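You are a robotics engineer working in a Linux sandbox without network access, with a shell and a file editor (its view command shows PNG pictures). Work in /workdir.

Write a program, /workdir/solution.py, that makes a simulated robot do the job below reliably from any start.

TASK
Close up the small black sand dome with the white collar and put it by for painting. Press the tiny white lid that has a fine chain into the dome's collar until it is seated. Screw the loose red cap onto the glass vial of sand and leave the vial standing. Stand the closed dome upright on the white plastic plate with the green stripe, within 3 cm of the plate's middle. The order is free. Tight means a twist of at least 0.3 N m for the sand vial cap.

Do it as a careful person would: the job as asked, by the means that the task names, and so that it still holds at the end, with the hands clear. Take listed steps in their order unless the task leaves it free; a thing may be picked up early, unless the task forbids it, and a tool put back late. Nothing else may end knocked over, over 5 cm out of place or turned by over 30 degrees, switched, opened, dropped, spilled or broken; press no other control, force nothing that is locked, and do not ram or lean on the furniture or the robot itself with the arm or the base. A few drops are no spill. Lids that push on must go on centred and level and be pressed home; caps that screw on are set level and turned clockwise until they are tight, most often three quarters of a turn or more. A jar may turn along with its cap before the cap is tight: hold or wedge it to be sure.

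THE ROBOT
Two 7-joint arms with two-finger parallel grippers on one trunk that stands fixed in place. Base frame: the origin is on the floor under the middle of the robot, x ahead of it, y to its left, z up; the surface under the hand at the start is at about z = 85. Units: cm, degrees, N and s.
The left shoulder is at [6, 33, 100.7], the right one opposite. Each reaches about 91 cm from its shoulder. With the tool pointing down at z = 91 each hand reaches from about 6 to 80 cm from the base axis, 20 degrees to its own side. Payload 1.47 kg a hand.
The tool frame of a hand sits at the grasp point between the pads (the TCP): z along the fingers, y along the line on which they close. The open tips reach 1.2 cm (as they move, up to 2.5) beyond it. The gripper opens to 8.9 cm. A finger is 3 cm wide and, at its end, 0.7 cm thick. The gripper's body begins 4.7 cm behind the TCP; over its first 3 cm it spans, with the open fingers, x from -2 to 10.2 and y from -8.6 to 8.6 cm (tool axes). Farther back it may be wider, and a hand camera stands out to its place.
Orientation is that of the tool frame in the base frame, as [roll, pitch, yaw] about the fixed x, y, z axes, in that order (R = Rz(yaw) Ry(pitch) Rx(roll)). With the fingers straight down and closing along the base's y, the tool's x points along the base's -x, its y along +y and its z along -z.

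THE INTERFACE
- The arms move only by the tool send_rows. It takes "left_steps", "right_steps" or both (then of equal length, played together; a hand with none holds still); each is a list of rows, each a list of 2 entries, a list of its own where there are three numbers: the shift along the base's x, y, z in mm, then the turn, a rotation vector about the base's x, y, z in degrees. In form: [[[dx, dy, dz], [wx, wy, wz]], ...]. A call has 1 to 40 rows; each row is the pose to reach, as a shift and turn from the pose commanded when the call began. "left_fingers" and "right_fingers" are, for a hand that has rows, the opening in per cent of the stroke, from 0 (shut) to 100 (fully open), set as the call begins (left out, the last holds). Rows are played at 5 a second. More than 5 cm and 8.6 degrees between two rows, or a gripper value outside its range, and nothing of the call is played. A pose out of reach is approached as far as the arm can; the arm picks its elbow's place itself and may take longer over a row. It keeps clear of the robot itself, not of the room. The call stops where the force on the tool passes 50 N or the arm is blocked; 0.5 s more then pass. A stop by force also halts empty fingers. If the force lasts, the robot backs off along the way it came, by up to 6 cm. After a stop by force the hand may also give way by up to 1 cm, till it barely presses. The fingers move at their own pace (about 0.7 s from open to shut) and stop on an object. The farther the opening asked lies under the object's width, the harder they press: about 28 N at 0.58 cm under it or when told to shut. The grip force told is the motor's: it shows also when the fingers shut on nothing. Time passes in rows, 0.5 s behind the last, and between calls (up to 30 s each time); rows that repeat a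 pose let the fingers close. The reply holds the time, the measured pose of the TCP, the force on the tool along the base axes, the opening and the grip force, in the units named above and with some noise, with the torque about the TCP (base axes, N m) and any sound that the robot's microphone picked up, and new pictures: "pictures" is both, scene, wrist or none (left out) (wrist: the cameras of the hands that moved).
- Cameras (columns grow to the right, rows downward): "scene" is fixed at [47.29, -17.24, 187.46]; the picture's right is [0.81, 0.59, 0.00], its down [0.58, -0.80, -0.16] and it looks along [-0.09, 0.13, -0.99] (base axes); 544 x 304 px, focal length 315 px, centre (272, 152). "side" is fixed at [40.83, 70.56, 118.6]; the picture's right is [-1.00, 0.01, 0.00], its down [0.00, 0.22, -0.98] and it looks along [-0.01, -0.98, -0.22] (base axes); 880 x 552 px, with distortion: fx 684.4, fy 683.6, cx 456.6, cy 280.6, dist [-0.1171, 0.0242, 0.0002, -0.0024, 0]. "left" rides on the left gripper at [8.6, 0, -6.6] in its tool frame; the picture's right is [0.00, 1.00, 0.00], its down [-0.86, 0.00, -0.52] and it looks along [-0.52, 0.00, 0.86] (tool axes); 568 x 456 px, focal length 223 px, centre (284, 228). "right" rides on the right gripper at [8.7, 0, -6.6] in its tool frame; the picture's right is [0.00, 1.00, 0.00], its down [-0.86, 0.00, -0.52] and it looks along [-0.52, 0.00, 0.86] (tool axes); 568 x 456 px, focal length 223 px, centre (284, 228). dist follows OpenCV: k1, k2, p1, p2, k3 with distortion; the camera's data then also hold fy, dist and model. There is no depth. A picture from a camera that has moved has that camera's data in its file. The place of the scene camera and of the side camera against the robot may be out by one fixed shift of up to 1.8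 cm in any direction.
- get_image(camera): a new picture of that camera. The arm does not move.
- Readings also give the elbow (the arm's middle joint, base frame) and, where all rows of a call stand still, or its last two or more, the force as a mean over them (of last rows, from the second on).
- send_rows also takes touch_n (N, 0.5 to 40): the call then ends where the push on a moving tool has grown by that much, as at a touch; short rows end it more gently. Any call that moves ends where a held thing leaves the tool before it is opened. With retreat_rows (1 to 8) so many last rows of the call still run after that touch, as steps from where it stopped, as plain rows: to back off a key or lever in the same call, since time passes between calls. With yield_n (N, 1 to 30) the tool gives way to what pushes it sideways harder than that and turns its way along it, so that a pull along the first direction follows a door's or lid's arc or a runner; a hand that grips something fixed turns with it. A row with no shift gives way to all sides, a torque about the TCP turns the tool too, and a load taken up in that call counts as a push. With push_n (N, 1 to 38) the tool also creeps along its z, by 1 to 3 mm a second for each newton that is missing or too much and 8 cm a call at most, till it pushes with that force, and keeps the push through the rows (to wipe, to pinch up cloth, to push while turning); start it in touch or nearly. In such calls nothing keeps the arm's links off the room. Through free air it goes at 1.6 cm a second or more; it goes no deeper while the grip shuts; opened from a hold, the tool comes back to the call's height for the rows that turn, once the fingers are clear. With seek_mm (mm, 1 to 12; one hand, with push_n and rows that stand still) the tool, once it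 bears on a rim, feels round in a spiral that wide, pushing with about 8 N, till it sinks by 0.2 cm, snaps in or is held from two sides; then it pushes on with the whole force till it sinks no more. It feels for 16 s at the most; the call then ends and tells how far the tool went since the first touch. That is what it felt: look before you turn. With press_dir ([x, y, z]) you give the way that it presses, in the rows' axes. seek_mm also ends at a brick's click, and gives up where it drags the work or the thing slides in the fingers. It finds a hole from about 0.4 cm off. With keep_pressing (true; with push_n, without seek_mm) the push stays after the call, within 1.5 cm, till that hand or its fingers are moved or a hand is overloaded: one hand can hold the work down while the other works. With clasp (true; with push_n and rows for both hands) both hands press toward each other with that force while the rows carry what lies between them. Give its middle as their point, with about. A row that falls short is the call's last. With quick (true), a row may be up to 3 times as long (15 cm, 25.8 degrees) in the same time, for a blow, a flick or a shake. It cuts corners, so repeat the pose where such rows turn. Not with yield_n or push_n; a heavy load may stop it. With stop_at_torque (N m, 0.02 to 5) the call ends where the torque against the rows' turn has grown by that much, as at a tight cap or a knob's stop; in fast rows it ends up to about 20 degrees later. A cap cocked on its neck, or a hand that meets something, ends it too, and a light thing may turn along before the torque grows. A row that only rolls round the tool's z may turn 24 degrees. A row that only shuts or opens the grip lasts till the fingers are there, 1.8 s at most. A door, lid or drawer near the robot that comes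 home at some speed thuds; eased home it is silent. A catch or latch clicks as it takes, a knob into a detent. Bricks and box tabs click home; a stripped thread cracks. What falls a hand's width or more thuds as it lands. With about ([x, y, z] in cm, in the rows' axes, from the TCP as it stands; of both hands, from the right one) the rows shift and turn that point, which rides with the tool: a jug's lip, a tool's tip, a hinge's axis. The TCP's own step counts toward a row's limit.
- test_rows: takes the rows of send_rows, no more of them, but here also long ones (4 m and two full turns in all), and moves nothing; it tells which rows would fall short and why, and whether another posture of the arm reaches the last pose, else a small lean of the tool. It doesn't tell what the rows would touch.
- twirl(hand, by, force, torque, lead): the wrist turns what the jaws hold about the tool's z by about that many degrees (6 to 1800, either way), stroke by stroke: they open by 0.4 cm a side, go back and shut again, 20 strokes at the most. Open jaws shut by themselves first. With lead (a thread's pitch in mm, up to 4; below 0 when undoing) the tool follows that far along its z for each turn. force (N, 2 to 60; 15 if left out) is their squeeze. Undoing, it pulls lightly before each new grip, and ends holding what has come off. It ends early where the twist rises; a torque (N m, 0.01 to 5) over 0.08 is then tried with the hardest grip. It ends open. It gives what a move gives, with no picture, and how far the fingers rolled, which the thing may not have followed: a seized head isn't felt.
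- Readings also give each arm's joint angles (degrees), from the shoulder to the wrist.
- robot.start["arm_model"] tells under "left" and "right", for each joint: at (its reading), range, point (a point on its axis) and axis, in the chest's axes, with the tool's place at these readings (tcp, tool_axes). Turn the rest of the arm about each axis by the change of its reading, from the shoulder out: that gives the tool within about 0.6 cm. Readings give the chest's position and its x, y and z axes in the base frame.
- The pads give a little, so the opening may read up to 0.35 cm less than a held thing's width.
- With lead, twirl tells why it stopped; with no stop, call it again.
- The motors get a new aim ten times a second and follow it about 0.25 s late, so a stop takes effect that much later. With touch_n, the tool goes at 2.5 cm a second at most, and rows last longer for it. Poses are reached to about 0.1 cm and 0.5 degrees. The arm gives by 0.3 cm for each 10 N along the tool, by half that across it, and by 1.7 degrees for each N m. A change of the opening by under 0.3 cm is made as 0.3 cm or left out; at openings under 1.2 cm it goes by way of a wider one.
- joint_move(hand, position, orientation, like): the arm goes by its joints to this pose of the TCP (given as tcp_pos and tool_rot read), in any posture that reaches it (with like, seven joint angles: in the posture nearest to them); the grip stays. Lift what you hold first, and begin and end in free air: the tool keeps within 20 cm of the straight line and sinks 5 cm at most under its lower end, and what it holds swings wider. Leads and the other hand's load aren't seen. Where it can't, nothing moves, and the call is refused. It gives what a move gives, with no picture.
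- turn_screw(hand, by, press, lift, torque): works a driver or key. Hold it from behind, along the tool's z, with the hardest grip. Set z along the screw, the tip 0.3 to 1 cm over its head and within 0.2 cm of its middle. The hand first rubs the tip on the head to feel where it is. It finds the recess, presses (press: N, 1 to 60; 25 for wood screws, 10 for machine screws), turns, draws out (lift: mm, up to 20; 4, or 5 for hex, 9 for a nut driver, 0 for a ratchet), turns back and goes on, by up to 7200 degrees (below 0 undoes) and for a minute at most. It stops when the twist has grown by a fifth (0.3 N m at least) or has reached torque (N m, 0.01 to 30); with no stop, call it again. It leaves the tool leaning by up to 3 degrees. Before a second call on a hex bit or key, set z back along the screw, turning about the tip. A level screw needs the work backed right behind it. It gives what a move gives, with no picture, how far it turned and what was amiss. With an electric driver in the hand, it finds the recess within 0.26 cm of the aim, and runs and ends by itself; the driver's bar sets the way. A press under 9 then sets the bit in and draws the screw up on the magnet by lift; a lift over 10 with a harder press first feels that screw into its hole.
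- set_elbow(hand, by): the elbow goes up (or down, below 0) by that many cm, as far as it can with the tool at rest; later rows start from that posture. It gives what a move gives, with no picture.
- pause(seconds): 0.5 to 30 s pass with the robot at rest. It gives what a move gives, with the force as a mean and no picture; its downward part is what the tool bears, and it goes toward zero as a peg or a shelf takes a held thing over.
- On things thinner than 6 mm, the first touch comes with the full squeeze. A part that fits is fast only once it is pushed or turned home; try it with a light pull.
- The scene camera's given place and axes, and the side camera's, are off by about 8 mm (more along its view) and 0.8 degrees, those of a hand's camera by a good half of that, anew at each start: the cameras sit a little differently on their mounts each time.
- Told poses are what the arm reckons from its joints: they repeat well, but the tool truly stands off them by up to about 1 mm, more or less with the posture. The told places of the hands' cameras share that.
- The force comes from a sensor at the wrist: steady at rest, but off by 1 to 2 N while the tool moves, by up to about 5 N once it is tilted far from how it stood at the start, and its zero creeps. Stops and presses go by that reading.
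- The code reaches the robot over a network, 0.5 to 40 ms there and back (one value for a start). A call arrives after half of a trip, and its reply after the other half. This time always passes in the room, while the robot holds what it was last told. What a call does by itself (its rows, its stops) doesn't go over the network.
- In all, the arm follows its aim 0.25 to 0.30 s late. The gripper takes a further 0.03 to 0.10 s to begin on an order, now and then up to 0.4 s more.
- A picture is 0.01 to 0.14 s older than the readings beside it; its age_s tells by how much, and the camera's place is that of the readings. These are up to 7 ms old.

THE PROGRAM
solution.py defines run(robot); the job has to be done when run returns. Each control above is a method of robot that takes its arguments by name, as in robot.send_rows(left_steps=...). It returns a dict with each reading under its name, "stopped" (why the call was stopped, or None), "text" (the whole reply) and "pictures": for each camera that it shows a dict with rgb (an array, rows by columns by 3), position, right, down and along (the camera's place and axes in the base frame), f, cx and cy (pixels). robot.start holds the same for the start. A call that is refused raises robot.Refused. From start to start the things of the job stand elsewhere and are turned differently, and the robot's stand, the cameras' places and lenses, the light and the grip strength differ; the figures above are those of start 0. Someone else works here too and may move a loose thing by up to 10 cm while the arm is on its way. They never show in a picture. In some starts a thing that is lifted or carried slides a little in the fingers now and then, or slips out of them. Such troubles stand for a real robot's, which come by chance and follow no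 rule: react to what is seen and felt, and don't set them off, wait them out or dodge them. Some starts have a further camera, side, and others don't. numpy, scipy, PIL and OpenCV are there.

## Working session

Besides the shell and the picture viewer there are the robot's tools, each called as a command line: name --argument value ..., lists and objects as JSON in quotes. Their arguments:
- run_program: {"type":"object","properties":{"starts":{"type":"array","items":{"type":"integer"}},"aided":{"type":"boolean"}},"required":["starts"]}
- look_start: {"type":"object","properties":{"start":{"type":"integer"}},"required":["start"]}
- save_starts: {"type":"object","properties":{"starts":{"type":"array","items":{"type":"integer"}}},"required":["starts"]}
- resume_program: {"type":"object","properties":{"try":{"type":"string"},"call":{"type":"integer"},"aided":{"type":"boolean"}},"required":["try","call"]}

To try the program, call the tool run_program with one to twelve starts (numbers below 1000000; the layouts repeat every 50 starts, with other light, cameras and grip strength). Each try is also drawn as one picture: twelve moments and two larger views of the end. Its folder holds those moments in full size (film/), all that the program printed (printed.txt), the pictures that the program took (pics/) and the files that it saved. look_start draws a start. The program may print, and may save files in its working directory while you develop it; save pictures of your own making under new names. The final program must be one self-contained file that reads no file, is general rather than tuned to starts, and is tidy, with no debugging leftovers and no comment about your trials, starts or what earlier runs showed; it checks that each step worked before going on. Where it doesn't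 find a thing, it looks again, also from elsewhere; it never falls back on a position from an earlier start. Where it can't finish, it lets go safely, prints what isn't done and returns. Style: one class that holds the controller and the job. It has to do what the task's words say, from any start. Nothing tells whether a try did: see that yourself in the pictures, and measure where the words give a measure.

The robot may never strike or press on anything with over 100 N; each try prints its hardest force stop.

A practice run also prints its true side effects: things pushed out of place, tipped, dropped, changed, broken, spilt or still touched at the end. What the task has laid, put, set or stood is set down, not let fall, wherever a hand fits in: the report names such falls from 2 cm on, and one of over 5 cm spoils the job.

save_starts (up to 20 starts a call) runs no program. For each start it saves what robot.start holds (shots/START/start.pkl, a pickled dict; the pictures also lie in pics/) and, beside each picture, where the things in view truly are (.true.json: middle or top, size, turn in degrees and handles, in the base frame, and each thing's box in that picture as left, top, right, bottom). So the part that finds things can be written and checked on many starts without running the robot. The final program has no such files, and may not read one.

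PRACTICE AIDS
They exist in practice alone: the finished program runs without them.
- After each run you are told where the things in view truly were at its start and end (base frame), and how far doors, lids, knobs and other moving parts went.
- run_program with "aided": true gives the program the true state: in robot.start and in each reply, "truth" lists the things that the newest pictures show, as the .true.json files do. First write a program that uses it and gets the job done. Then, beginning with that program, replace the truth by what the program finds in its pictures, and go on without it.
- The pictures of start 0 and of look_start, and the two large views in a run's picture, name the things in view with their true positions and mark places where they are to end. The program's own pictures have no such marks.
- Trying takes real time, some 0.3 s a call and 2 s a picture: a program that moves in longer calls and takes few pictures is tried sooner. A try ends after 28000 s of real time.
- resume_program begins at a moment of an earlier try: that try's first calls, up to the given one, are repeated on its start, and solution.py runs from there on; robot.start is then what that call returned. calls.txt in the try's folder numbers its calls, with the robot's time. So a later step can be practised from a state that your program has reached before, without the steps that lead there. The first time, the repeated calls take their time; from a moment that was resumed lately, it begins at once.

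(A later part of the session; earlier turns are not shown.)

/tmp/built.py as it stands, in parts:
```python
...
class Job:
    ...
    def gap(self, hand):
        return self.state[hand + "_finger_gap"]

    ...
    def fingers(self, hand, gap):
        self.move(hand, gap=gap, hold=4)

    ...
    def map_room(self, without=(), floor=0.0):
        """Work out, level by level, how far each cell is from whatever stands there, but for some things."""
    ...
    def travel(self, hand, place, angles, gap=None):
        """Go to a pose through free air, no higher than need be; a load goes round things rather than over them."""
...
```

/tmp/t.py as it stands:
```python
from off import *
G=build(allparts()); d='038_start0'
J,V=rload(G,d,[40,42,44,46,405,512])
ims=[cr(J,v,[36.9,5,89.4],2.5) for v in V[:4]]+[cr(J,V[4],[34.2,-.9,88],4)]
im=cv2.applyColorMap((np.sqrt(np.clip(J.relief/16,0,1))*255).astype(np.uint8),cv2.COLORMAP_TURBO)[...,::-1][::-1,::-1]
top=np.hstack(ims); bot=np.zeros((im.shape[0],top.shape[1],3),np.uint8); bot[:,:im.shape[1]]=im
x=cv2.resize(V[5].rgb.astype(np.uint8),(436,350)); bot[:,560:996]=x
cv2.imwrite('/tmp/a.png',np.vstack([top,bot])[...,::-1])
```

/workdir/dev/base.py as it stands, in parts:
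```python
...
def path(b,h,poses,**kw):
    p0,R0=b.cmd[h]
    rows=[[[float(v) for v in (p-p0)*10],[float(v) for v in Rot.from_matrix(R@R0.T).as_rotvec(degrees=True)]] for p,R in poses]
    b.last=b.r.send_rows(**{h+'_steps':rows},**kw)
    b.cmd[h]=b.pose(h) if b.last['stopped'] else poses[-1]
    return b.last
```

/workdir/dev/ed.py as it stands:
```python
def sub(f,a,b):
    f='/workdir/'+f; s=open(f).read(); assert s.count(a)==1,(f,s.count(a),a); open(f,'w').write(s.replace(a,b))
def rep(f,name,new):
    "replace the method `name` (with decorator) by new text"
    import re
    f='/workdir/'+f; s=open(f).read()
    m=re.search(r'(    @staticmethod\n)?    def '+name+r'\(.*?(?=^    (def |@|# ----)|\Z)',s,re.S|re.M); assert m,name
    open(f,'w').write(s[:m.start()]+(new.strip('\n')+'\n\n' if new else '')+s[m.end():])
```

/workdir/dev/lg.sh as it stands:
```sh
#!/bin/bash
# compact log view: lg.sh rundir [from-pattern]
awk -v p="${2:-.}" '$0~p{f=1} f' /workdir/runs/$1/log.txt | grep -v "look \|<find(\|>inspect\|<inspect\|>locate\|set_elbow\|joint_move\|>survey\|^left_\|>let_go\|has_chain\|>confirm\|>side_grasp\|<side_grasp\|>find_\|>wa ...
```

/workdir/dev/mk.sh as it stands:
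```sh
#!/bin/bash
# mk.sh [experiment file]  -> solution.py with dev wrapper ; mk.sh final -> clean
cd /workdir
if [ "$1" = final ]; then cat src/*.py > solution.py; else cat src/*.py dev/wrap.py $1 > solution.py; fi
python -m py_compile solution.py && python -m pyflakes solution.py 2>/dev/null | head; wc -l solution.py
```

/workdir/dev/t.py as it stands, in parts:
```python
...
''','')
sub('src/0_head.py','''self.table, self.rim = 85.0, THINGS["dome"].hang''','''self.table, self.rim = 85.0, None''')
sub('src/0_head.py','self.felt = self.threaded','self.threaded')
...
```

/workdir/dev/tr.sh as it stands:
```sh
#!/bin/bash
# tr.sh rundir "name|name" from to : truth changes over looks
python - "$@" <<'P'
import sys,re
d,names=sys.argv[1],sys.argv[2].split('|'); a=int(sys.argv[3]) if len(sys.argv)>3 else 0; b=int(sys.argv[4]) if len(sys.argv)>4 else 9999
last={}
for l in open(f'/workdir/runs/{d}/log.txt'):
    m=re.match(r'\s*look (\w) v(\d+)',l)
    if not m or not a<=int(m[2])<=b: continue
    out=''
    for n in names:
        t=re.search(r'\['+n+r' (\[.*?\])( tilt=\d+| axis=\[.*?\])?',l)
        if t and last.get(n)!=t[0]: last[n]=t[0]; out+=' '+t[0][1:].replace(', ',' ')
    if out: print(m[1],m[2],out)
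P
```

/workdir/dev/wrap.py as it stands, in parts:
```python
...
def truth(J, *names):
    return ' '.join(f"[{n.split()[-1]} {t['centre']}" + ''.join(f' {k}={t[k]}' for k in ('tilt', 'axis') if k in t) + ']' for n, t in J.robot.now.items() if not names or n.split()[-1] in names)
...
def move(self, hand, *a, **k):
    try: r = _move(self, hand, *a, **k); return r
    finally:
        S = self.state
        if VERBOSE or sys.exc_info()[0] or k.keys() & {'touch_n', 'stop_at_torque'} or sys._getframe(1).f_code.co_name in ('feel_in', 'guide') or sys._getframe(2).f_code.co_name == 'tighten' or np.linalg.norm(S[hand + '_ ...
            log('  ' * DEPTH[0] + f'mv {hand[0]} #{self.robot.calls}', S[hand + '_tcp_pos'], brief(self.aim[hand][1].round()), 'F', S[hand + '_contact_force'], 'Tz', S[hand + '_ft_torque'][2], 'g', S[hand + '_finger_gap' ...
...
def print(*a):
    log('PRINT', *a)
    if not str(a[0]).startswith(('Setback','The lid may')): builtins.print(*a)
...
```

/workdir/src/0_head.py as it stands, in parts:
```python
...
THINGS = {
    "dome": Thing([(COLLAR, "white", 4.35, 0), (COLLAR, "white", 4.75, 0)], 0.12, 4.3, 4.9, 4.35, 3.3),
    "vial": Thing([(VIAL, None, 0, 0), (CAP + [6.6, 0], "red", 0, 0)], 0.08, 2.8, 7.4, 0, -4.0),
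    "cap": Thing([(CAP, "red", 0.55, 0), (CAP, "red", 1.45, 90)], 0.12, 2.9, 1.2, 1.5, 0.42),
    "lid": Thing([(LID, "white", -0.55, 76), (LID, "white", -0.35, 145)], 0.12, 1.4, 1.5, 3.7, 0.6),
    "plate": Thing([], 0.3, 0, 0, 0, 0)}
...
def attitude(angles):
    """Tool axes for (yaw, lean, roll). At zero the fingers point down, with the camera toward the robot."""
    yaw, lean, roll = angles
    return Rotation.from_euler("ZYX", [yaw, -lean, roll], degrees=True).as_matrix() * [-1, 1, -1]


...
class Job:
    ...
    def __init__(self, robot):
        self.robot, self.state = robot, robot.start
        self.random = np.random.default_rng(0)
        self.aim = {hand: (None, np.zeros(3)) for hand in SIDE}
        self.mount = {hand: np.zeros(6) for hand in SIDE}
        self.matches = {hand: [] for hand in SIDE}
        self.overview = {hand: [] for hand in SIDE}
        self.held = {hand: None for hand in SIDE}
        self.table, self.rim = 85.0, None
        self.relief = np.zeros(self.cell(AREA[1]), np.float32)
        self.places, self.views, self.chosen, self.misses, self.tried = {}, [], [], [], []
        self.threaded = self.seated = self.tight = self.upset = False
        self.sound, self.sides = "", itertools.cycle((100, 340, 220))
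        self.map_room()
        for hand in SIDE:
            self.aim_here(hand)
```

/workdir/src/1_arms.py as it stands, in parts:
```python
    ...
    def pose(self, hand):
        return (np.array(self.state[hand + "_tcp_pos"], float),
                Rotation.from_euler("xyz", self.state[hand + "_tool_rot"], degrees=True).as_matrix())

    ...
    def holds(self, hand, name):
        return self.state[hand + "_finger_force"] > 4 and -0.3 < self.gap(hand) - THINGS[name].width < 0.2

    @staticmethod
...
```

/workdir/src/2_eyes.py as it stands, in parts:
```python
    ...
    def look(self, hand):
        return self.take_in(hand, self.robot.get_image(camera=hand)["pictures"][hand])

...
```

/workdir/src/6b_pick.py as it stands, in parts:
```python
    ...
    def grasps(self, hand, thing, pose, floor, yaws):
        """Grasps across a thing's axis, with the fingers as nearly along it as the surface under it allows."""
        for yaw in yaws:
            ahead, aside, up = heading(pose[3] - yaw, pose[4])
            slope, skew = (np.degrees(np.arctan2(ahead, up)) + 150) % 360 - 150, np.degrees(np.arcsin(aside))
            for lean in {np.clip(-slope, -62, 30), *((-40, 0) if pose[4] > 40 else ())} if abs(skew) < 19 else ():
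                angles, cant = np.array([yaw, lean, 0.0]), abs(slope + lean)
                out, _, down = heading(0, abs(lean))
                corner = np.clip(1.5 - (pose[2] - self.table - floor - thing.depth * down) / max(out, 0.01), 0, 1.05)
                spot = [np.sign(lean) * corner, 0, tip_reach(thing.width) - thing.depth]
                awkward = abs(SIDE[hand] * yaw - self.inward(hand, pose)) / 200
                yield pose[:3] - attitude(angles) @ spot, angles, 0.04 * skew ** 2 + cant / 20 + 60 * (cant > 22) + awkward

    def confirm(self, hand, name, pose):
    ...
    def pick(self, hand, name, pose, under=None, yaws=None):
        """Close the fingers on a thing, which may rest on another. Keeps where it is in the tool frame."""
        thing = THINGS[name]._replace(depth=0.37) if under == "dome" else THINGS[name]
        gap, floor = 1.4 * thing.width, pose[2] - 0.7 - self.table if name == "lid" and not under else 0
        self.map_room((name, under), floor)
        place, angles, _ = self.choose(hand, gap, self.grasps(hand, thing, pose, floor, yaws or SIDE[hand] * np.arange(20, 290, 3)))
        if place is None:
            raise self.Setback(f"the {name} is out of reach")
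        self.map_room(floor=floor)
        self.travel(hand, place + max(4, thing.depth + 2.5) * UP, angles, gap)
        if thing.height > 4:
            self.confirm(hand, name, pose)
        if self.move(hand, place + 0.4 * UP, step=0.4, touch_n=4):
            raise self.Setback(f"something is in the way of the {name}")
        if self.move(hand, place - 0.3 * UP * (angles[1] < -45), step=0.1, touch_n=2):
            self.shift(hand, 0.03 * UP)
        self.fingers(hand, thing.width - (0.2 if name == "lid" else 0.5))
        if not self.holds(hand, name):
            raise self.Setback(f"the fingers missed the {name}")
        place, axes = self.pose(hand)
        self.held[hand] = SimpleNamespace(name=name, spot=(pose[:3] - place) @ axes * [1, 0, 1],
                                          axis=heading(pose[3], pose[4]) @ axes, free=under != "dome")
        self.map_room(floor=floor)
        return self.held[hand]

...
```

```bash
cd /workdir; grep -h "holds vial True" runs/*/log.txt | awk '{print int($5)}' | sort -n | uniq -c; for d in runs/*_start*; do [ -f $d/log.txt ] && grep -H "holds lid" $d/log.txt | awk '$5>1.36 && $6<14 {print}' ; done | head -20; cat dev/e25.py | head -30; grep -n "" runs/054_start109/calls.txt | sed -n 66,72p | cut -c1-200; grep -n ">pick(left,lid\|holds lid" runs/054_start108/log.txt | head -3
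```

```text
      3 16
      2 22
      2 24
      3 25
      3 26
     21 27
     21 28
runs/054_start109/log.txt:      holds lid False 1.41 3.3
runs/054_start109/log.txt:      holds lid False 1.44 4.0
runs/054_start109/log.txt:      holds lid False 1.41 4.0
runs/054_start109/log.txt:      holds lid False 1.44 4.0
runs/054_start109/log.txt:      holds lid True 1.41 4.4
runs/054_start109/log.txt:      holds lid True 1.44 4.3
runs/054_start109/log.txt:      holds lid False 1.44 4.0
runs/054_start109/log.txt:      holds lid True 1.44 4.3
runs/054_start109/log.txt:      holds lid True 1.41 4.2

def hook(J, collar, edge, angles, HOOK):
    ahead = heading(angles[0])
    for a,b in itertools.pairwise(np.array(HOOK,float)):
        way=[]
        for along,height,tilt in np.linspace(a[:3],b[:3],int(b[3])+1)[1:]:
            leaning = angles - [0, tilt, 0]
            way.append(np.append(collar + along * ahead + height * UP - attitude(leaning) @ edge, leaning))
        J.follow('left', np.array(way), hold=2)
        if J.full or b[0]==HOOK[-1][0] and b[1]==HOOK[-1][1]: see(J,b, way[-1])
def see(J,b,goal):
    J.look('left'); T=J.robot.now; D=T.get('sand dome',{}); L=T.get('chained dome lid',{})
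    log('SEE',b,(J.pose('left')[0]-goal[:3]).round(2),'F',J.state['left_contact_force'],D.get('centre'),D.get('tilt'),L.get('centre'),L.get('tilt'))
def main(J):
    restore(J,'050_start68'); J.places={}
    start,axes=J.pose('left'); angles=J.aim['left'][1].copy(); ahead=heading(angles[0]); collar=np.array([40.69,7.06,89.36])
    edge=(np.array([40.52,7.44,89.36])+0.55*ahead-start)@axes
    HOOK=[(0.3,0.6,0,0),(0.3,0.5,20,6),(0.3,-0.11,20,8),(0.8,-0.11,20,10),(1.05,-0.14,0,14),(1.05,-0.22,0,3)]
    for k,err in enumerate([(0,0),(0.15,0),(0,0.15),(-0.15,0),(0,-0.15),(0.1,0.1)]):
        J.full=k<2
        J.shift('left',0.7*UP,step=0.2)
        if k: collar=np.append(np.array(J.robot.now['sand dome']['centre'][:2])-[0.09,0.05]+err,89.36)
        log('SEE trial',err); hook(J,collar,edge,angles,HOOK)
66:66 207.7 s send_rows
67:67 210.3 s send_rows
68:68 212.5 s send_rows
69:69 213.5 s send_rows
70:70 219.9 s send_rows
71:71 221.6 s send_rows
72:72 224.0 s send_rows
122:    >pick(left,lid,[68.47 16.4  86.09 95.87 76.  ]) #89 t=237
127:      holds lid True 1.4 17.5
184:    >pick(left,lid,[ 41.9    7.14  90.05 112.3    0.  ]) #130 t=351
```

```bash
cd /workdir; cat > dev/e26.py <<'EOF'

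def main(J):
    for ask in (1.2, 1.1, 1.0, 0.9, 0.8, 0.6, 0, 0.9, 1.2):
        J.fingers('left', ask)
        a = (J.gap('left'), J.state['left_finger_force'])
        J.move('left', hold=8)
        J.look('left')
        print('SEE', ask, a, J.gap('left'), J.state['left_finger_force'], truth(J, 'lid'), J.state['left_contact_force'])
        J.fingers('left', 1.96)
EOF
dev/mk.sh dev/e26.py; grep -l "holds vial True 2.[0-9]* 16\." runs/*/log.txt;  grep -H "holds vial True 2.[0-9]* 2[24]\." runs/*/log.txt
```

```text
1408 solution.py
runs/046_start13/log.txt
runs/046_start5/log.txt
runs/050_start74/log.txt
runs/047_start57/log.txt:    holds vial True 2.76 24.4
runs/048_start67/log.txt:    holds vial True 2.76 24.9
runs/054_start109/log.txt:    holds vial True 2.75 22.2
runs/054_start109/log.txt:    holds vial True 2.75 22.4
```

resume_program --try "054_start109" --call 69 --aided true

```text
start 109: the program ran to its end; ended at 282 s after 36 calls; force stops 0; side effects: none; picture: runs/055_start109/film.png
truly, at the start (base frame, cm): sand dome middle [38.9, 7.4, 87.2], turned -53.0 degrees; sand vial middle [51.8, -17.5, 88.3], turned -66.0 degrees; styrene plate middle [46.0, -33.7, 85.2], turned -55.0 degrees; sand vial cap middle [51.0, -23.0, 85.5], turned -90.0 degrees; pin vice middle [56.7, -15.3, 85.4], turned 84.0 degrees; fine paint brush middle [59.9, -27.3, 85.3], turned 82.0 degrees; ruled memo pad middle [64.7, 13.5, 85.2], turned -128.0 degrees; needle file middle [56.7, 33.5, 85.1], turned -86.0 degrees; steam dome middle [69.4, 10.6, 89.4], turned -124.0 degrees; red marking pen middle [63.7, 22.6, 85.3], turned 136.0 degrees; soft dusting brush middle [64.5, -29.0, 85.5], turned 96.0 degrees; glue cap middle [72.2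, 18.7, 92.0], turned -78.0 degrees; chained dome lid middle [68.6, 16.3, 86.0], turned 19.0 degrees; engine black jar lid middle [70.0, -18.0, 88.8], turned -90.0 degrees; small parts bag middle [67.4, 21.4, 85.2]
truly, at the end (base frame, cm): sand dome middle [38.8, 1.2, 87.2], turned -52.0 degrees; sand vial middle [51.8, -17.5, 88.3], turned -66.0 degrees; styrene plate middle [46.0, -33.7, 85.2], turned -55.0 degrees; chained dome lid middle [68.4, 16.2, 86.1], turned 27.0 degrees; glue bottle middle [72.2, 18.7, 89.1], turned -78.0 degrees; small parts bag middle [67.4, 21.4, 85.2]; glue cap middle [72.2, 18.7, 92.0], turned -78.0 degrees; ruled memo pad middle [64.7, 13.5, 85.2], turned -128.0 degrees; red marking pen middle [63.7, 22.6, 85.3], turned 136.0 degrees; steam dome middle [69.4, 10.6, 89.4], turned -124.0 degrees; cement bottle middle [75.6, 13.7, 86.9], turned -94.0 degrees; cement brush cap middle [75.6, 13.7, 88.3], turned -94.0 degrees; resin bell casting middle [77.8, 16.1, 85.8], turned -90.0 degrees; wooden dome former middle [79.2, 18.2, 86.4], turned -90.0 degrees; talc pot middle [78.8, 21.6, 91.8], turned -75.0 degrees; putty tube middle [80.1, 14.9, 89.3], turned -86.0 degrees
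truly, parts that move: parts box lid turns from 0 (shut) to 105 (open) degrees: -0 at the start, -0 to -0 on the way, -0 at the end; locomotive bell turns from 0 (shut) to 50 (open) degrees: 0 at the start, 0 to 0 on the way, 0 at the end; leading wheels turns from 0 (shut) to 360 (open) degrees: -0 at the start, -0 to -0 on the way, -0 at the end
SEE 1.2 (1.41, 3.5) 1.41 3.6 [lid [68.4, 16.3, 86.1] tilt=74] [-1.0, 0.0, -0.4]
SEE 1.1 (1.41, 4.0) 1.41 4.2 [lid [68.4, 16.2, 86.1] tilt=75] [-1.2, 0.0, -0.4]
SEE 1.0 (1.41, 21.6) 1.41 21.8 [lid [68.4, 16.2, 86.0] tilt=76] [-1.1, -0.1, -0.3]
SEE 0.9 (1.41, 22.1) 1.41 21.8 [lid [68.4, 16.2, 86.0] tilt=76] [-1.0, -0.1, -0.6]
SEE 0.8 (1.41, 21.8) 1.41 21.3 [lid [68.4, 16.2, 86.0] tilt=76] [-1.0, -0.1, -0.5]
SEE 0.6 (1.41, 16.2) 1.41 15.9 [lid [68.4, 16.2, 86.0] tilt=76] [-1.1, 0.0, -0.1]
SEE 0 (1.41, 21.7) 1.41 21.8 [lid [68.4, 16.2, 86.0] tilt=76] [-1.0, -0.1, -0.2]
SEE 0.9 (1.41, 22.0) 1.41 21.8 [lid [68.4, 16.2, 86.0] tilt=76] [-1.0, 0.2, -0.3]
SEE 1.2 (1.41, 4.5) 1.41 4.5 [lid [68.4, 16.2, 86.0] tilt=76] [-1.0, 0.1, -0.2]
```

```bash
cd /workdir; grep -n -A5 ">pick(left,lid" runs/054_start109/log.txt | sed 's/  */ /g' | grep -v "set_elbow\|^--" | sed -n 28,90p | cut -c1-170; cat dev/off.py
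```

```text
322- mv l #215 [67.74, 17.42, 87.93] [ 95. -62. 1.] F [-1.3, 0.2, 0.0] Tz 0.17 g 1.95 0.0 stop 
323- holds lid True 1.41 4.4
398: >pick(left,lid,[ 68.14 17.84 85.61 192.26 76. ]) #256 t=720
399- <choose(left,1.96,grasps) = ([66.95 17.73 87.41],[185. -62. 0.],30.11) (0.1s)
400- mv l #259 [66.98, 17.78, 87.92] [185. -62. 0.] F [0.9, 0.0, 2.5] Tz 0.1 g 1.92 0.0 
401- mv l #260 [66.98, 17.78, 87.93] [186. -62. 1.] F [0.9, -0.2, 0.9] Tz 0.07 g 1.92 0.0 stop 
402- holds lid False 1.25 0.0
403- !pick Setback('the fingers missed the lid') #262
457: >pick(left,lid,[ 68.58 17.71 85.87 181.92 76. ]) #292 t=816
458- <choose(left,1.96,grasps) = ([67.38 17.73 87.67],[179. -62. 0.],6.29) (0.1s)
460- mv l #295 [67.37, 17.76, 88.08] [179. -62. 0.] F [0.4, -0.3, -0.1] Tz 0.05 g 1.95 0.0 
461- mv l #296 [67.38, 17.75, 87.93] [179. -62. -0.] F [0.4, -0.2, 0.4] Tz 0.05 g 1.95 0.0 stop 
462- holds lid False 1.25 1.7
519: >pick(left,lid,[ 68.59 17.51 85.66 190.61 76. ]) #330 t=916
520- <choose(left,1.96,grasps) = ([67.42 17.28 87.46],[191. -62. 0.],25.69) (0.1s)
522- mv l #333 [67.45, 17.27, 87.9] [191. -62. 0.] F [0.0, -0.2, 1.2] Tz 0.06 g 1.95 0.0 
523- mv l #334 [67.45, 17.27, 87.9] [191. -62. 1.] F [0.2, -0.2, 1.1] Tz 0.07 g 1.98 0.0 stop 
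524- holds lid False 1.22 0.0
579: >pick(left,lid,[ 68.91 17.5 85.83 180.83 76. ]) #366 t=1008
580- <choose(left,1.96,grasps) = ([67.73 17.65 87.63],[173. -62. 0.],5.36) (0.1s)
582- mv l #369 [67.65, 17.63, 87.97] [173. -62. 0.] F [-0.2, 0.0, 0.0] Tz 0.02 g 1.95 0.0 
583- mv l #370 [67.65, 17.63, 87.93] [174. -62. 1.] F [0.1, 0.0, 0.4] Tz 0.02 g 1.95 0.0 stop 
584- holds lid False 1.31 3.0
641: >pick(left,lid,[69.25 17.26 85.77 -9.85 76. ]) #404 t=1110
642- <choose(left,1.96,grasps) = ([68.83 17.31 87.9 ],[173. -40. 0.],100.62) (0.1s)
643- mv l #406 [68.88, 17.23, 91.23] [173. -40. 0.] F [-0.2, -0.1, 0.0] Tz 0.03 g 1.98 0.1 stop 
644- !pick Setback('something is in the way of the lid') #406
645- !take Setback('something is in the way of the lid') #406
646- !close_dome Setback('something is in the way of the lid') #406
698: >pick(left,lid,[ 68.88 17.28 85.79 182.32 76. ]) #435 t=1196
699- <choose(left,1.96,grasps) = ([67.71 17.55 87.58],[167. -62. 0.],26.44) (0.1s)
700- mv l #437 [67.65, 17.62, 87.94] [167. -62. 0.] F [-0.7, -0.3, 0.4] Tz 0.07 g 1.98 0.1 
701- mv l #438 [67.65, 17.62, 87.94] [167. -62. -0.] F [-0.3, -0.3, 0.7] Tz 0.06 g 1.98 0.1 stop 
702- holds lid False 1.22 0.3
703- !pick Setback('the fingers missed the lid') #440
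759: >pick(left,lid,[ 69.34 17.14 85.74 -14.99 76. ]) #472 t=1297
760- <choose(left,1.96,grasps) = ([68.94 17.24 87.86],[167. -40. 0.],94.79) (0.1s)
761- mv l #474 [68.93, 17.29, 88.33] [167. -40. 0.] F [-0.5, 0.7, 1.5] Tz 0.0 g 1.95 0.0 
762- mv l #475 [68.92, 17.29, 88.34] [167. -40. -0.] F [-0.1, 0.5, 0.7] Tz 0.0 g 1.95 0.1 stop 
763- holds lid True 1.44 4.3
764- <pick = <v> (0.6s)
781: >pick(left,lid,[46.98 12.4 85.71 71.98 76. ]) #490 t=1363
782- <choose(left,1.96,grasps) = ([47.37 13.53 87.51],[ 71. -62. 0.],1.15) (0.2s)
783- mv l #492 [47.39, 13.5, 87.91] [ 71. -62. 0.] F [-2.3, 0.4, -0.7] Tz 0.32 g 1.98 0.1 
784- mv l #493 [47.39, 13.5, 87.53] [ 71. -62. -0.] F [-2.1, 0.4, -0.4] Tz 0.32 g 1.98 0.1 stop 
785- holds lid False 1.44 4.0
786- !pick Setback('the fingers missed the lid') #495
840: >pick(left,lid,[47.11 12.31 85.7 72.53 76. ]) #524 t=1449
841- <choose(left,1.96,grasps) = ([47.38 13.47 87.49],[ 77. -62. 0.],1.83) (0.1s)
842- mv l #527 [47.36, 13.45, 87.9] [ 77. -62. 0.] F [-2.3, 0.5, -1.2] Tz 0.33 g 1.98 0.0 
843- mv l #528 [47.37, 13.48, 87.53] [ 77. -62. -0.] F [-2.4, 0.3, -0.5] Tz 0.34 g 1.98 0.1 stop 
844- holds lid True 1.44 4.3
845- <pick = <v> (0.7s)
902: >pick(left,lid,[ 38.9 1.27 90.17 113.38 0. ]) #567 t=1557
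903- <choose(left,1.96,grasps) = ([38.9 1.27 92.29],[137. -0. 0.],0.00) (0.2s)
904- mv l #569 [38.91, 1.31, 92.66] [137. -0. 0.] F [-1.2, 0.2, -0.1] Tz 0.02 g 1.98 0.0 
905- mv l #570 [38.91, 1.26, 92.26] [137. -0. 0.] F [-0.9, 0.1, -0.2] Tz 0.03 g 1.98 0.1 
906- holds lid True 1.41 4.2
907- <pick = <v> (0.7s)
"offline harness: a Job without a robot"
import sys,glob,pickle,time; sys.path.insert(0,'/workdir/dev')
from view import sheet,load
def build(parts):
    src=''
    for p in parts:
        src+=open(f'/workdir/src/{p}.py').read()
        if p=='0_head' and '1_arms' not in parts: src+='''class Job:
    def __init__(self,robot):
        self.robot=robot; self.state=robot.start; self.views={h:[] for h in SIDE}; self.matches={h:[] for h in SIDE}; self.mount={h:np.zeros(6) for h in SIDE}; self.table=85.; self.random=np.random.default_rng(0)
    def pose(self,hand): return np.array(self.state[hand+'_tcp_pos'],float),Rotation.from_euler('xyz',self.state[hand+'_tool_rot'],degrees=True).as_matrix()
    def gap(self,hand): return self.state[hand+'_finger_gap']
'''
    open('/tmp/built.py','w').write(src); g={}; exec(compile(src,'/tmp/built.py','exec'),g); return g
class R: pass
def job(G,d):
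    r=R(); r.start=pickle.load(open(d+'/start.pkl','rb')); r.Refused=Exception; J=G['Job'](r); J.dir=d; J.V={}
    return J
def feed(J,names):
    out=[]
    for n in names:
        p,t,L=load(J.dir,n); h='right' if n[0] in 'rcv' else 'left'; J.state=L; J.V[n]=J.take_in(h,p); out.append(J.V[n])
    return out
STARTS=[0,1,3,5,12,14,17,26]
import numpy as np,cv2
def prep(G,s,d='027'):
    J=job(G,f'/workdir/runs/{d}_start{s}'); J.mount,J.table=pickle.load(open(J.dir+'/mount.pkl','rb')); J.T=pickle.load(open(J.dir+'/T.pkl','rb'))
    J.relief=np.zeros(J.cell(G['AREA'][1]),np.float32); J.known=J.relief>0
    return J
def show(J):
    im=cv2.applyColorMap((np.sqrt(np.clip(J.relief/16,0,1))*255).astype(np.uint8),cv2.COLORMAP_TURBO)[...,::-1].copy(); im[~J.known]=128
    return im[::-1,::-1].copy()
def cr(J,v,X,half,out=200,curves=()):
    X=np.asarray(X,float); u,w=J.project(v,X); place,axes=J.camera(v); z=(X-place)@axes[:,2]; k=out/(2*half*v.lens[0,0]/z)
    im=cv2.warpAffine(v.rgb,np.array([[k,0,out/2-k*u],[0,k,out/2-k*w]]),(out,out),flags=cv2.INTER_CUBIC).clip(0,255).astype(np.uint8)
    for n,c in enumerate(curves):
        for q in (J.project(v,np.atleast_2d(c))-[u,w])*k+out/2: cv2.circle(im,tuple((q*16).round().astype(int)),12,[(255,0,0),(0,255,0),(0,128,255),(255,255,0),(255,0,255)][n%5],-1,cv2.LINE_AA,4)
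    return im
def rims(J,G,shape,pose):
    from view import circ
    a=G['heading'](pose[3],pose[4]); return [np.vstack([circ(pose[:3]+a*h,a,r,24) for h,r in shape])]
np.set_printoptions(precision=2,suppress=True,linewidth=200)
import os
def allparts(): return [os.path.basename(f)[:-3] for f in sorted(glob.glob('/workdir/src/*.py'))]
class RR:
    Refused=Exception
def rload(G,d,ns,J=None):
    V=[]
    for n in ns:
        p,T,S,h,mount,table=pickle.load(open(f'/workdir/runs/{d}/v{n}.pkl','rb'))
        if J is None:
            r=RR(); r.start=S; J=G['Job'](r)
            st=f'/workdir/runs/{d}/state.pkl'
            if os.path.exists(st):
                st=pickle.load(open(st,'rb')); J.mount,J.table,J.relief,J.places=st['mount'],st['table'],st['relief'],st['places']
            else: J.mount,J.table=mount,table
        J.state=S; v=J.take_in(h,p); v.rgb=np.float32(p['rgb']); v.T=T; v.n=n; v.S=S; V.append(v)
    return J,V
def vnums(d): return sorted(int(os.path.basename(f)[1:-4]) for f in glob.glob(f'/workdir/runs/{d}/v*.pkl'))
def after(d,key,n,k=0):
    "numbers of the n looks after the k-th log line holding key"
    L=open(f'/workdir/runs/{d}/log.txt').read().split('\n'); i=[j for j,l in enumerate(L) if key in l][k]
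    return [int(l.split()[2][1:]) for l in L[i:] if l.strip().startswith('look ')][:n]
def watches(d):
    "[(view numbers [A,B,left], collar, earlier?)] of each watch call in a log"
    import re
    L=open(f'/workdir/runs/{d}/log.txt').read(); out=[]
    for m in re.finditer(r'>watch\(.*\)\),\[(.*?)\](.*?)\) #.*\n(?:.*\n)*?\s*<watch = \(<v(\d+)>,<v(\d+)>,<v(\d+)>',L):
        out.append(([int(m[k]) for k in (3,4,5)],np.array(m[1].split(),float),bool(m[2])))
    return out
def rewatch(G,d,W,earlier=None):
    J,V=rload(G,d,W[0]); collar=W[1]
    for k,v in enumerate(V):
        v.free=J.free_pixels(v,1)
        if W[2]: v.drift=earlier[k].drift
        else:
            f,v.merit=J.climb(J.judge([v],G['COLLAR'],'white'),np.append(collar,[0,0]),np.array([.15,.15,.15,0,0]),[.2,.2,.2,0,0]); v.drift=collar-f[:3]
        v.told=v.told[0]+v.drift,v.told[1]
    return J,V,collar
```

```bash
cd /workdir; python - <<'EOF'
import sys; sys.path.insert(0,'dev')
from ed import sub
sub('src/6b_pick.py','''                yield pose[:3] - attitude(angles) @ spot, angles, 0.04 * skew ** 2 + cant / 20 + 60 * (cant > 22) + awkward
''','''                regrasp = (60 - 45 * (self.fumbles % 4)) * (cant > 22)
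                yield pose[:3] - attitude(angles) @ spot, angles, 0.04 * skew ** 2 + cant / 20 + awkward + regrasp
''')
sub('src/6b_pick.py','''        self.map_room(floor=floor)
        self.travel(hand, place + max(4''','''        self.fumbles += 1
        self.map_room(floor=floor)
        self.travel(hand, place + max(4''')
sub('src/6b_pick.py','''        self.fingers(hand, thing.width - (0.2 if name == "lid" else 0.5))
''','''        self.fingers(hand, thing.width - 0.5)
''')
sub('src/6b_pick.py','''        place, axes = self.pose(hand)
        self.held[hand] = SimpleNamespace(''','''        (place, axes), self.fumbles = self.pose(hand), 0
        self.held[hand] = SimpleNamespace(''')
sub('src/1_arms.py','''        return self.state[hand + "_finger_force"] > 4 and -0.3 < self.gap(hand) - THINGS[name].width < 0.2
''','''        width = THINGS[name].width
        return self.state[hand + "_finger_force"] > 3 and 0.89 * width < self.gap(hand) < width + 0.2
''')
sub('src/1_arms.py','''        self.table, self.rim = 85.0, None
''','''        self.table, self.rim, self.fumbles = 85.0, None, 0
''')
EOF
dev/lg.sh 054_start111 ">stand_lid" 170 | grep -v "climb\|choose\|dome_hind\|watch_posts\|shows" | head -90; dev/tr.sh 054_start111 "dome|lid" 100 330
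```

```text
 >stand_lid((<v80>,<v82>,<v83>),[39.57 -3.46 89.38]) #83 t=256
 mv l #85 [39.74, -1.35, 91.84] [280. 9. -14.] F [-0.3, 0.3, 0.2] Tz 0.03 g 1.41 18.3 stop 
<close_dome = False
>close_dome() #87 t=264
 <locate = [40.04 -3.19 89.36]
 <lid_on_dome = [39.84 -2.76 90.04 108.6 0. ]
 >centre_lid([40.04 -3.19 89.38],[39.84 -2.76 90.04 108.6 0. ]) #96 t=281
 >pick(left,lid,[39.84 -2.76 90.04 108.6 0. ]) #96 t=281
 mv l #98 [39.78, -2.8, 92.55] [134. -0. 0.] F [0.1, -0.2, -0.2] Tz 0.01 g 1.91 0.0 
 mv l #99 [39.81, -2.81, 92.2] [134. -0. 0.] F [0.1, -0.1, -0.2] Tz 0.02 g 1.91 0.1 
 holds lid True 1.41 17.4
 >guide([-0.58 -0.07 2.82],[134. -0. 0.],[40.04 -3.19 89.38],((0.32,0.50,20,0),(0.32,-0.13,20,8))) #101 t=297
 mv l #102 [39.49, -2.81, 92.32] [134. -20. 0.] F [-0.4, 0.8, 2.6] Tz -0.01 g 1.41 16.7 
 <guide = False
 >guide([-0.58 -0.07 2.82],[134. -0. 0.],[39.93 -3.29 89.38],((0.32,0.50,20,0),(0.32,-0.13,20,8))) #103 t=302
 mv l #104 [39.39, -2.9, 92.36] [134. -20. 0.] F [-0.8, 0.5, 3.4] Tz -0.01 g 1.41 16.5 
 <guide = False
 >guide([-0.58 -0.07 2.82],[134. -0. 0.],[40.15 -3.09 89.38],((0.32,0.50,20,0),(0.32,-0.13,20,8))) #105 t=307
 mv l #106 [39.65, -2.89, 92.59] [134. -20. 0.] F [-0.5, -0.4, 5.9] Tz -0.02 g 1.41 16.2 
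 <guide = False
 >guide([-0.58 -0.07 2.82],[134. -0. 0.],[40.14 -3.3 89.38],((0.32,0.50,20,0),(0.32,-0.13,20,8))) #107 t=311
 mv l #108 [39.62, -3.06, 92.57] [134. -20. 0.] F [-0.8, -0.8, 6.0] Tz -0.02 g 1.41 17.0 
 <guide = False
 >guide([-0.58 -0.07 2.82],[134. -0. 0.],[39.94 -3.08 89.38],((0.32,0.50,20,0),(0.32,-0.13,20,8))) #109 t=316
 mv l #110 [39.35, -2.7, 92.38] [134. -20. 0.] F [-0.9, 0.5, 4.0] Tz -0.01 g 1.41 17.0 
 <guide = False
 >thread_lid([40.04 -3.19 89.38]) #110 t=319
 >align((<v117>,<v115>,<v118>),[40.04 -3.19 89.38]) #118 t=334
 <align = [40.3 -4.2 89.38]
 >stand_lid((<v119>,<v121>,<v122>),[40.3 -4.2 89.38]) #122 t=337
 mv l #124 [40.72, -3.95, 92.53] [280. 15. -2.] F [-0.4, 0.6, 0.6] Tz 0.02 g 1.41 17.0 stop 
<close_dome = False
>close_dome() #126 t=347
 <locate = [40.29 -4.21 89.46]
 <lid_on_dome = [40.32 -4.13 90.01 47.6 0. ]
 >press_lid([40.29 -4.21 89.38]) #135 t=363
 >push_down([40.29 -4.21 89.38],12) #135 t=363
 mv l #137 [40.27, -4.16, 93.41] [133. 0. 0.] F [-0.3, -0.2, -0.3] Tz 0.0 g 0.0 23.0 
 mv l #138 [40.36, -4.19, 92.87] [132. 0. -0.] F [-0.6, 0.2, 2.0] Tz 0.0 g 0.0 22.8 stop 
 <push_down = 1.06
 >push_down([40.29 -4.21 89.38],20) #139 t=378
 mv l #141 [40.16, -4.14, 93.35] [133. 0. 0.] F [0.0, -0.2, -0.3] Tz 0.01 g 0.0 22.4 
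 mv l #142 [40.41, -4.51, 92.92] [133. -1. -0.] F [-0.5, 0.6, 2.8] Tz 0.0 g 0.0 22.6 stop 
 <push_down = 1.11
 >push_down([40.29 -4.21 89.38],30) #143 t=388
 mv l #145 [40.31, -4.17, 93.23] [133. 0. 0.] F [-0.4, -0.1, -0.2] Tz 0.01 g 0.0 22.1 
 mv l #146 [40.6, -4.62, 92.92] [133. -1. -0.] F [-0.3, 0.5, 3.0] Tz 0.01 g 0.0 23.0 stop 
 <push_down = 1.11
 >push_down([40.29 -4.21 89.38],2) #147 t=400
 mv l #149 [40.34, -4.13, 93.22] [133. 0. 0.] F [-0.2, 0.0, -0.2] Tz 0.0 g 0.0 22.3 
 mv l #150 [40.36, -4.14, 92.88] [132. -0. -0.] F [-0.1, 0.3, 0.4] Tz 0.01 g 0.0 22.5 stop 
 <push_down = 1.07
<close_dome = False
>close_dome() #151 t=408
 <locate = [40.54 -4.5 89.46]
 <lid_on_dome = [40.56 -4.44 90.01 22.84 0. ]
 >pick(left,lid,[40.56 -4.44 89.93],dome..) #159 t=423
 mv l #161 [40.53, -4.46, 92.42] [160. -0. 0.] F [-0.3, 0.1, -0.3] Tz 0.01 g 1.96 0.0 
 mv l #162 [40.54, -4.46, 92.01] [160. -0. 0.] F [-0.3, 0.0, 0.0] Tz 0.01 g 1.96 0.1 
 holds lid True 1.32 17.4
 >thread_lid([40.54 -4.5 89.38]) #163 t=438
 >align((<v169>,<v167>,<v170>),[40.54 -4.5 89.38]) #170 t=452
 <align = [40.54 -4.5 89.38]
 >stand_lid((<v171>,<v173>,<v174>),[40.54 -4.5 89.38]) #174 t=455
 mv l #176 [40.96, -4.36, 92.44] [280. -1. -16.] F [-0.4, -0.2, 0.0] Tz 0.01 g 1.32 17.1 stop 
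<close_dome = False
>close_dome() #178 t=464
 <locate = [40.44 -4.74 89.5]
 <lid_on_dome = [40.44 -4.77 90.04 306.11 0. ]
 >press_lid([40.44 -4.74 89.38]) #187 t=481
 >push_down([40.44 -4.74 89.38],12) #187 t=481
 mv l #189 [40.42, -4.7, 93.46] [132. 0. 0.] F [-0.3, -0.1, -0.1] Tz 0.02 g 0.0 21.8 
 mv l #190 [40.49, -4.83, 92.85] [132. -0. -0.] F [-0.3, 0.1, 1.5] Tz 0.01 g 0.0 21.7 stop 
 <push_down = 1.04
 >push_down([40.44 -4.74 89.38],20) #191 t=496
 mv l #193 [40.37, -4.62, 93.29] [132. 0. 0.] F [-0.1, 0.0, -0.5] Tz 0.01 g 0.0 22.4 
 mv l #194 [40.6, -5.0, 92.85] [132. -1. 0.] F [-0.5, 0.3, 2.4] Tz 0.0 g 0.0 22.5 stop 
 <push_down = 1.04
 >push_down([40.44 -4.74 89.38],30) #195 t=507
 mv l #197 [40.46, -4.67, 93.26] [132. 0. 0.] F [-0.2, 0.1, -0.3] Tz 0.01 g 0.0 22.0 
 mv l #198 [40.8, -5.32, 92.87] [132. -2. 0.] F [-0.3, 0.1, 2.9] Tz 0.0 g 0.0 22.2 stop 
 <push_down = 1.06
 >push_down([40.44 -4.74 89.38],2) #199 t=519
 mv l #201 [40.43, -4.7, 93.21] [132. 0. 0.] F [0.0, -0.1, -0.2] Tz 0.02 g 0.0 21.9 
 mv l #202 [40.44, -4.76, 92.84] [132. 0. -0.] F [-0.3, 0.1, 0.6] Tz 0.01 g 0.0 21.8 stop 
 <push_down = 1.03
<close_dome = False
>close_dome() #203 t=527
 <locate = [40.64 -4.9 89.5]
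 <lid_on_dome = [40.61 -4.94 90.04 240.74 0. ]
r 115  dome [40.3 -4.2 87.2] tilt=0 lid [40.0 -3.1 91.2] tilt=2
r 117  lid [40.0 -3.2 91.2] tilt=2
l 129  lid [40.4 -4.0 89.7] tilt=32
l 153  dome [40.6 -4.5 87.2] tilt=0 lid [40.7 -4.3 89.6] tilt=30
r 167  dome [40.5 -4.6 87.2] tilt=0 lid [40.6 -4.4 91.1] tilt=26
r 169  lid [40.5 -4.4 91.1] tilt=26
r 173  lid [40.6 -4.4 91.1] tilt=26
l 181  lid [40.5 -4.7 89.6] tilt=26
l 205  dome [40.7 -4.8 87.2] tilt=0 lid [40.7 -4.9 89.6] tilt=24
r 219  lid [40.6 -4.7 91.1] tilt=23
r 221  lid [40.6 -4.8 91.1] tilt=23
l 222  lid [40.6 -4.7 91.1] tilt=23
r 225  lid [40.7 -4.7 91.1] tilt=23
l 233  dome [40.6 -4.8 87.2] tilt=0 lid [40.7 -4.7 89.6] tilt=23
l 253  dome [40.8 -4.9 87.2] tilt=0 lid [40.8 -4.9 89.2] tilt=0Traceback (most recent call last):
  File "<stdin>", line 21, in <module>
  File "/workdir/dev/ed.py", line 2, in sub
    f='/workdir/'+f; s=open(f).read(); assert s.count(a)==1,(f,s.count(a),a); open(f,'w').write(s.replace(a,b))
                                              ^^^^^^^^^^^^^
AssertionError: ('/workdir/src/1_arms.py', 0, '        self.table, self.rim = 85.0, None\n')
```

```bash
cd /workdir; python - <<'EOF'
import sys; sys.path.insert(0,'dev')
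from ed import sub
sub('src/0_head.py','''        self.table, self.rim = 85.0, None
''','''        self.table, self.rim, self.fumbles = 85.0, None, 0
''')
EOF
grep -n "class Job" src/*.py; dev/tr.sh 054_start111 "dome|lid" 55 125; dev/lg.sh 054_start111 ">thread_lid" 170 | head -32; cat dev/t.py
```

```text
src/0_head.py:91:class Job:
r 65  dome [39.6 -3.4 87.2] tilt=0 lid [39.6 -3.4 94.2] tilt=9
r 72  lid [39.6 -3.2 91.0] tilt=9
r 74  lid [39.6 -3.1 91.5] tilt=9
r 76  dome [39.6 -3.4 87.3] tilt=4 lid [39.6 -3.1 91.6] tilt=9
r 78  dome [39.5 -3.3 87.4] tilt=6 lid [39.6 -3.1 91.8] tilt=9
r 80  dome [39.5 -3.2 87.2] tilt=0 lid [39.6 -3.2 91.0] tilt=9
l 90  dome [40.1 -3.1 87.2] tilt=0 lid [39.9 -2.7 89.8] tilt=0
r 115  dome [40.3 -4.2 87.2] tilt=0 lid [40.0 -3.1 91.2] tilt=2
r 117  lid [40.0 -3.2 91.2] tilt=2
 >thread_lid([39.57 -3.46 89.38]) #60 t=202
 <choose(right,0,<88>) = ([30.49 -8.54 93.1 ],[-185 0 -55],0.33)
 <choose(right,0,<24>) = ([35.88 -13.19 93.1 ],[-145 0 -55],0.00)
 >align((<v67>,<v65>,<v68>),[39.57 -3.46 89.38]) #68 t=224
 climb ([39.58 -3.4 89.37],0.64)
 climb ([39.62 -3.12 89.17],0.67)
 climb ([39.39 -3.14 89.12],0.68)
 climb ([39.62 -3.52 89.28],0.66)
 <align = [39.57 -3.46 89.38]
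 <find_bar = ([39.55 -3.75 91.39],[0.97 0.17 -0.17])
 >tug([39.58 -1.64 94. ],[39.57 -3.46 89.38]) #70 t=241
 <tug = True
 >stand_lid((<v80>,<v82>,<v83>),[39.57 -3.46 89.38]) #83 t=256
 climb ([39.51 -3.21 91.36 151.31 8.24],0.48)
 mv l #85 [39.74, -1.35, 91.84] [280. 9. -14.] F [-0.3, 0.3, 0.2] Tz 0.03 g 1.41 18.3 stop 
<close_dome = False
>close_dome() #87 t=264
 <locate = [40.04 -3.19 89.36]
 <shows([40.04 -3.19 89.36],white) = True
 <lid_on_dome = [39.84 -2.76 90.04 108.6 0. ]
 >dome_hindrance() #96 t=281
 <choose(left,2.50,(([40.04 -3.19 92.08],[280 0 0],0))) = ([40.04 -3.19 92.08],[280 0 0],0.00)
 <choose(right,0,<88>) = ([30.96 -8.27 93.1 ],[-185 0 -55],0.33)
 <choose(right,0,<24>) = ([36.35 -12.92 93.1 ],[-145 0 -55],0.00)
 <dome_hindrance = 0.17
 >centre_lid([40.04 -3.19 89.38],[39.84 -2.76 90.04 108.6 0. ]) #96 t=281
 >pick(left,lid,[39.84 -2.76 90.04 108.6 0. ]) #96 t=281
 <choose(left,1.96,grasps) = ([39.84 -2.76 92.16],[134. -0. 0.],0.00)
 mv l #98 [39.78, -2.8, 92.55] [134. -0. 0.] F [0.1, -0.2, -0.2] Tz 0.01 g 1.91 0.0 
 mv l #99 [39.81, -2.81, 92.2] [134. -0. 0.] F [0.1, -0.1, -0.2] Tz 0.02 g 1.91 0.1 
 holds lid True 1.41 17.4
 >guide([-0.58 -0.07 2.82],[134. -0. 0.],[40.04 -3.19 89.38],((0.32,0.50,20,0),(0.32,-0.13,20,8))) #101 t=297
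from ed import *
rep('src/6_locate.py','feel_table','')
sub('src/9_run.py','''        self.insist(self.feel_table, 3)
''','')
sub('src/0_head.py','''self.table, self.rim = 85.0, THINGS["dome"].hang''','''self.table, self.rim = 85.0, None''')
sub('src/0_head.py','self.felt = self.threaded','self.threaded')
sub('src/2_eyes.py','self.mount[hand] if self.felt else','self.mount[hand] if self.rim else')
sub('src/2_eyes.py',"and the table's height until that is felt,","and the table's height until a touch has told it,")
sub('src/0_head.py','DIPPING = [(0.32, 0.5, 10, 0), (0.32, 0.5, 20, 6), (0.32, -0.13, 20, 8)]','DIPPING = [(0.32, 0.5, 20, 0), (0.32, -0.13, 20, 8)]')
sub('src/7_lid.py','''        self.follow("left", np.array(way), hold=3)
''','''        self.follow("left", np.vstack([self.line(np.concatenate(self.aim["left"]), way[0], 0.2, 3), way]), hold=3)
''')
sub('src/7_lid.py','''        self.shift("left", 0.6 * UP, step=0.2)
        for offset in [0, *0.15 * heading(angles[0] + np.array([90, 270, 180, 0]))]:
            if self''','''        for offset in [0, *0.15 * heading(angles[0] + np.array([90, 270, 180, 0]))]:
            self.shift("left", 0.6 * UP, step=0.2)
            if self''')
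sub('src/7_lid.py','''                break
            self.shift("left", 0.6 * UP, step=0.2)
''','''                break
''')
rep('src/7_lid.py','press_lid','''
    def push_down(self, collar, force):
        """Come down on the dome with the shut fingers. Returns how high over the collar their tips came to rest."""
        level, angles = collar + tip_reach(0) * UP, np.array([self.inward("left", collar), 0, 0])
        self.travel("left", level + 2.6 * UP, angles, 0)
        touched = self.move("left", level + 1.6 * UP, step=0.4, touch_n=4, hold=3)
        if touched or not self.move("left", level - (0.6 + force / 15) * UP, step=0.08, touch_n=force):
            raise self.Setback("the dome is not where it was")
        height = self.pose("left")[0][2] - level[2]
        self.shift("left", 2.6 * UP, step=0.8)
        return height

    def feel_collar(self, collar):
        """Touch the open collar, and correct by that the heights that the pictures give."""
        error = self.push_down(collar, 2)
        if abs(error) > 0.4:
            raise self.Setback("the collar is not as high as it looks")
        self.table, self.rim = self.table + error, collar[2] + error
        for hand in SIDE:
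            self.fit_mount(hand, self.matches[hand])
        return collar + error * UP

    def press_lid(self, collar):
        """Press the lid till it snaps in, and feel whether it then stands as low as a seated one."""
        for force in (12, 20, 30):
            self.push_down(collar, force)
            if "snap" in self.sound:
                break
        self.seated = 0.5 < self.push_down(collar, 2) < 0.85 and ("snap" in self.sound or self.tried[-2:] == ["press"] * 2)
''')
sub('src/7_lid.py','''        self.rim = self.rim if covered else collar[2] - self.table
        collar = np.append(collar[:2], self.table + self.rim)
''','''        if covered and self.rim:
            collar = np.append(collar[:2], self.rim)
''')
sub('src/7_lid.py','''        elif lid is None:
            self.take("left", "lid")''','''        elif lid is None:
            collar = self.feel_collar(collar)
            self.take("left", "lid")''')
```

```bash
cd /workdir; for d in runs/05[0-4]_start*; do grep -A2 ">guide" $d/log.txt | grep -v "^--" | sed 's/  */ /g; s/\[ /[/g' | awk -v d=$(basename $d) '/>guide/{g=$0; sub(/.*>guide\(/,"",g); sub(/\(\(.*/,"",g)} /mv l/{m=$4 $5 $6 " " $11 $12 $13} /<guide/{print d, g, m, $3}' ; done | cut -c1-150 | awk '{k=$1 $2 $3 $4; if (k!=p) print; else printf "      %s %s %s\n", $(NF-2), $(NF-1), $NF; p=k}' | head -90
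```

```text
054_start105 [-0.52 -0.12 2.88],[143. -0. 0.],[57.64 -5.86 89.35], [56.89,-5.52,92.34] [0.1,-0.3,2.7] False
      [56.85,-5.62,92.33] [-0.7,0.2,2.9] False
      [56.92,-5.4,92.16] [-0.2,-0.1,0.2] True
      [57.13,-5.58,92.05] [-0.4,-0.2,0.0] True
054_start107 [-0.54 -0.05 2.84],[140. -0. 0.],[46.81 -1.46 89.34], [46.17,-1.04,92.17] [-0.4,0.3,2.4] False
      [46.1,-1.13,92.25] [-0.1,0.1,2.9] False
      [46.22,-0.89,92.11] [-0.2,0.0,-0.2] True
      [46.47,-1.1,91.94] [-0.2,0.1,-0.2] True
054_start108 [-0.58 -0. 2.84],[137. -0. 0.],[42.08 6.78 89.34], [41.5,7.3,92.08] [-0.7,-0.4,0.9] True
      [41.78,7.1,91.87] [-0.3,0.6,0.2] True
054_start109 [-0.58 -0. 2.88],[137. -0. 0.],[38.97 0.98 89.38], [38.46,1.48,92.17] [-1.1,0.1,-0.3] True
      [38.64,1.32,91.99] [-1.1,0.1,-0.3] True
054_start110 [-0.59 0.04 2.89],[146. -0. 0.],[49.38 4.78 89.39], [48.84,5.29,92.3] [0.1,-0.5,1.7] False
      [48.69,5.1,92.18] [-0.2,-0.1,0.2] True
      [48.97,5.0,92.08] [-0.4,0.0,0.0] True
054_start111 [-0.58 -0.07 2.82],[134. -0. 0.],[40.04 -3.19 89.38], [39.49,-2.81,92.32] [-0.4,0.8,2.6] False
      [39.39,-2.9,92.36] [-0.8,0.5,3.4] False
      [39.65,-2.89,92.59] [-0.5,-0.4,5.9] False
      [39.62,-3.06,92.57] [-0.8,-0.8,6.0] False
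      [39.35,-2.7,92.38] [-0.9,0.5,4.0] False
054_start78 [-0.57 -0.01 2.8 ],[149. -0. 0.],[45.25 8.03 89.33], [44.61,8.42,92.09] [0.0,-0.5,1.4] True
      [44.8,8.27,91.89] [-0.1,-0.2,0.2] True
054_start79 [-0.61 -0.01 2.81],[155. -0. 0.],[55.59 11.08 89.3 ], [54.92,11.33,92.03] [0.6,-0.1,0.4] True
      [55.19,11.21,91.86] [0.3,-0.3,0.5] True
```

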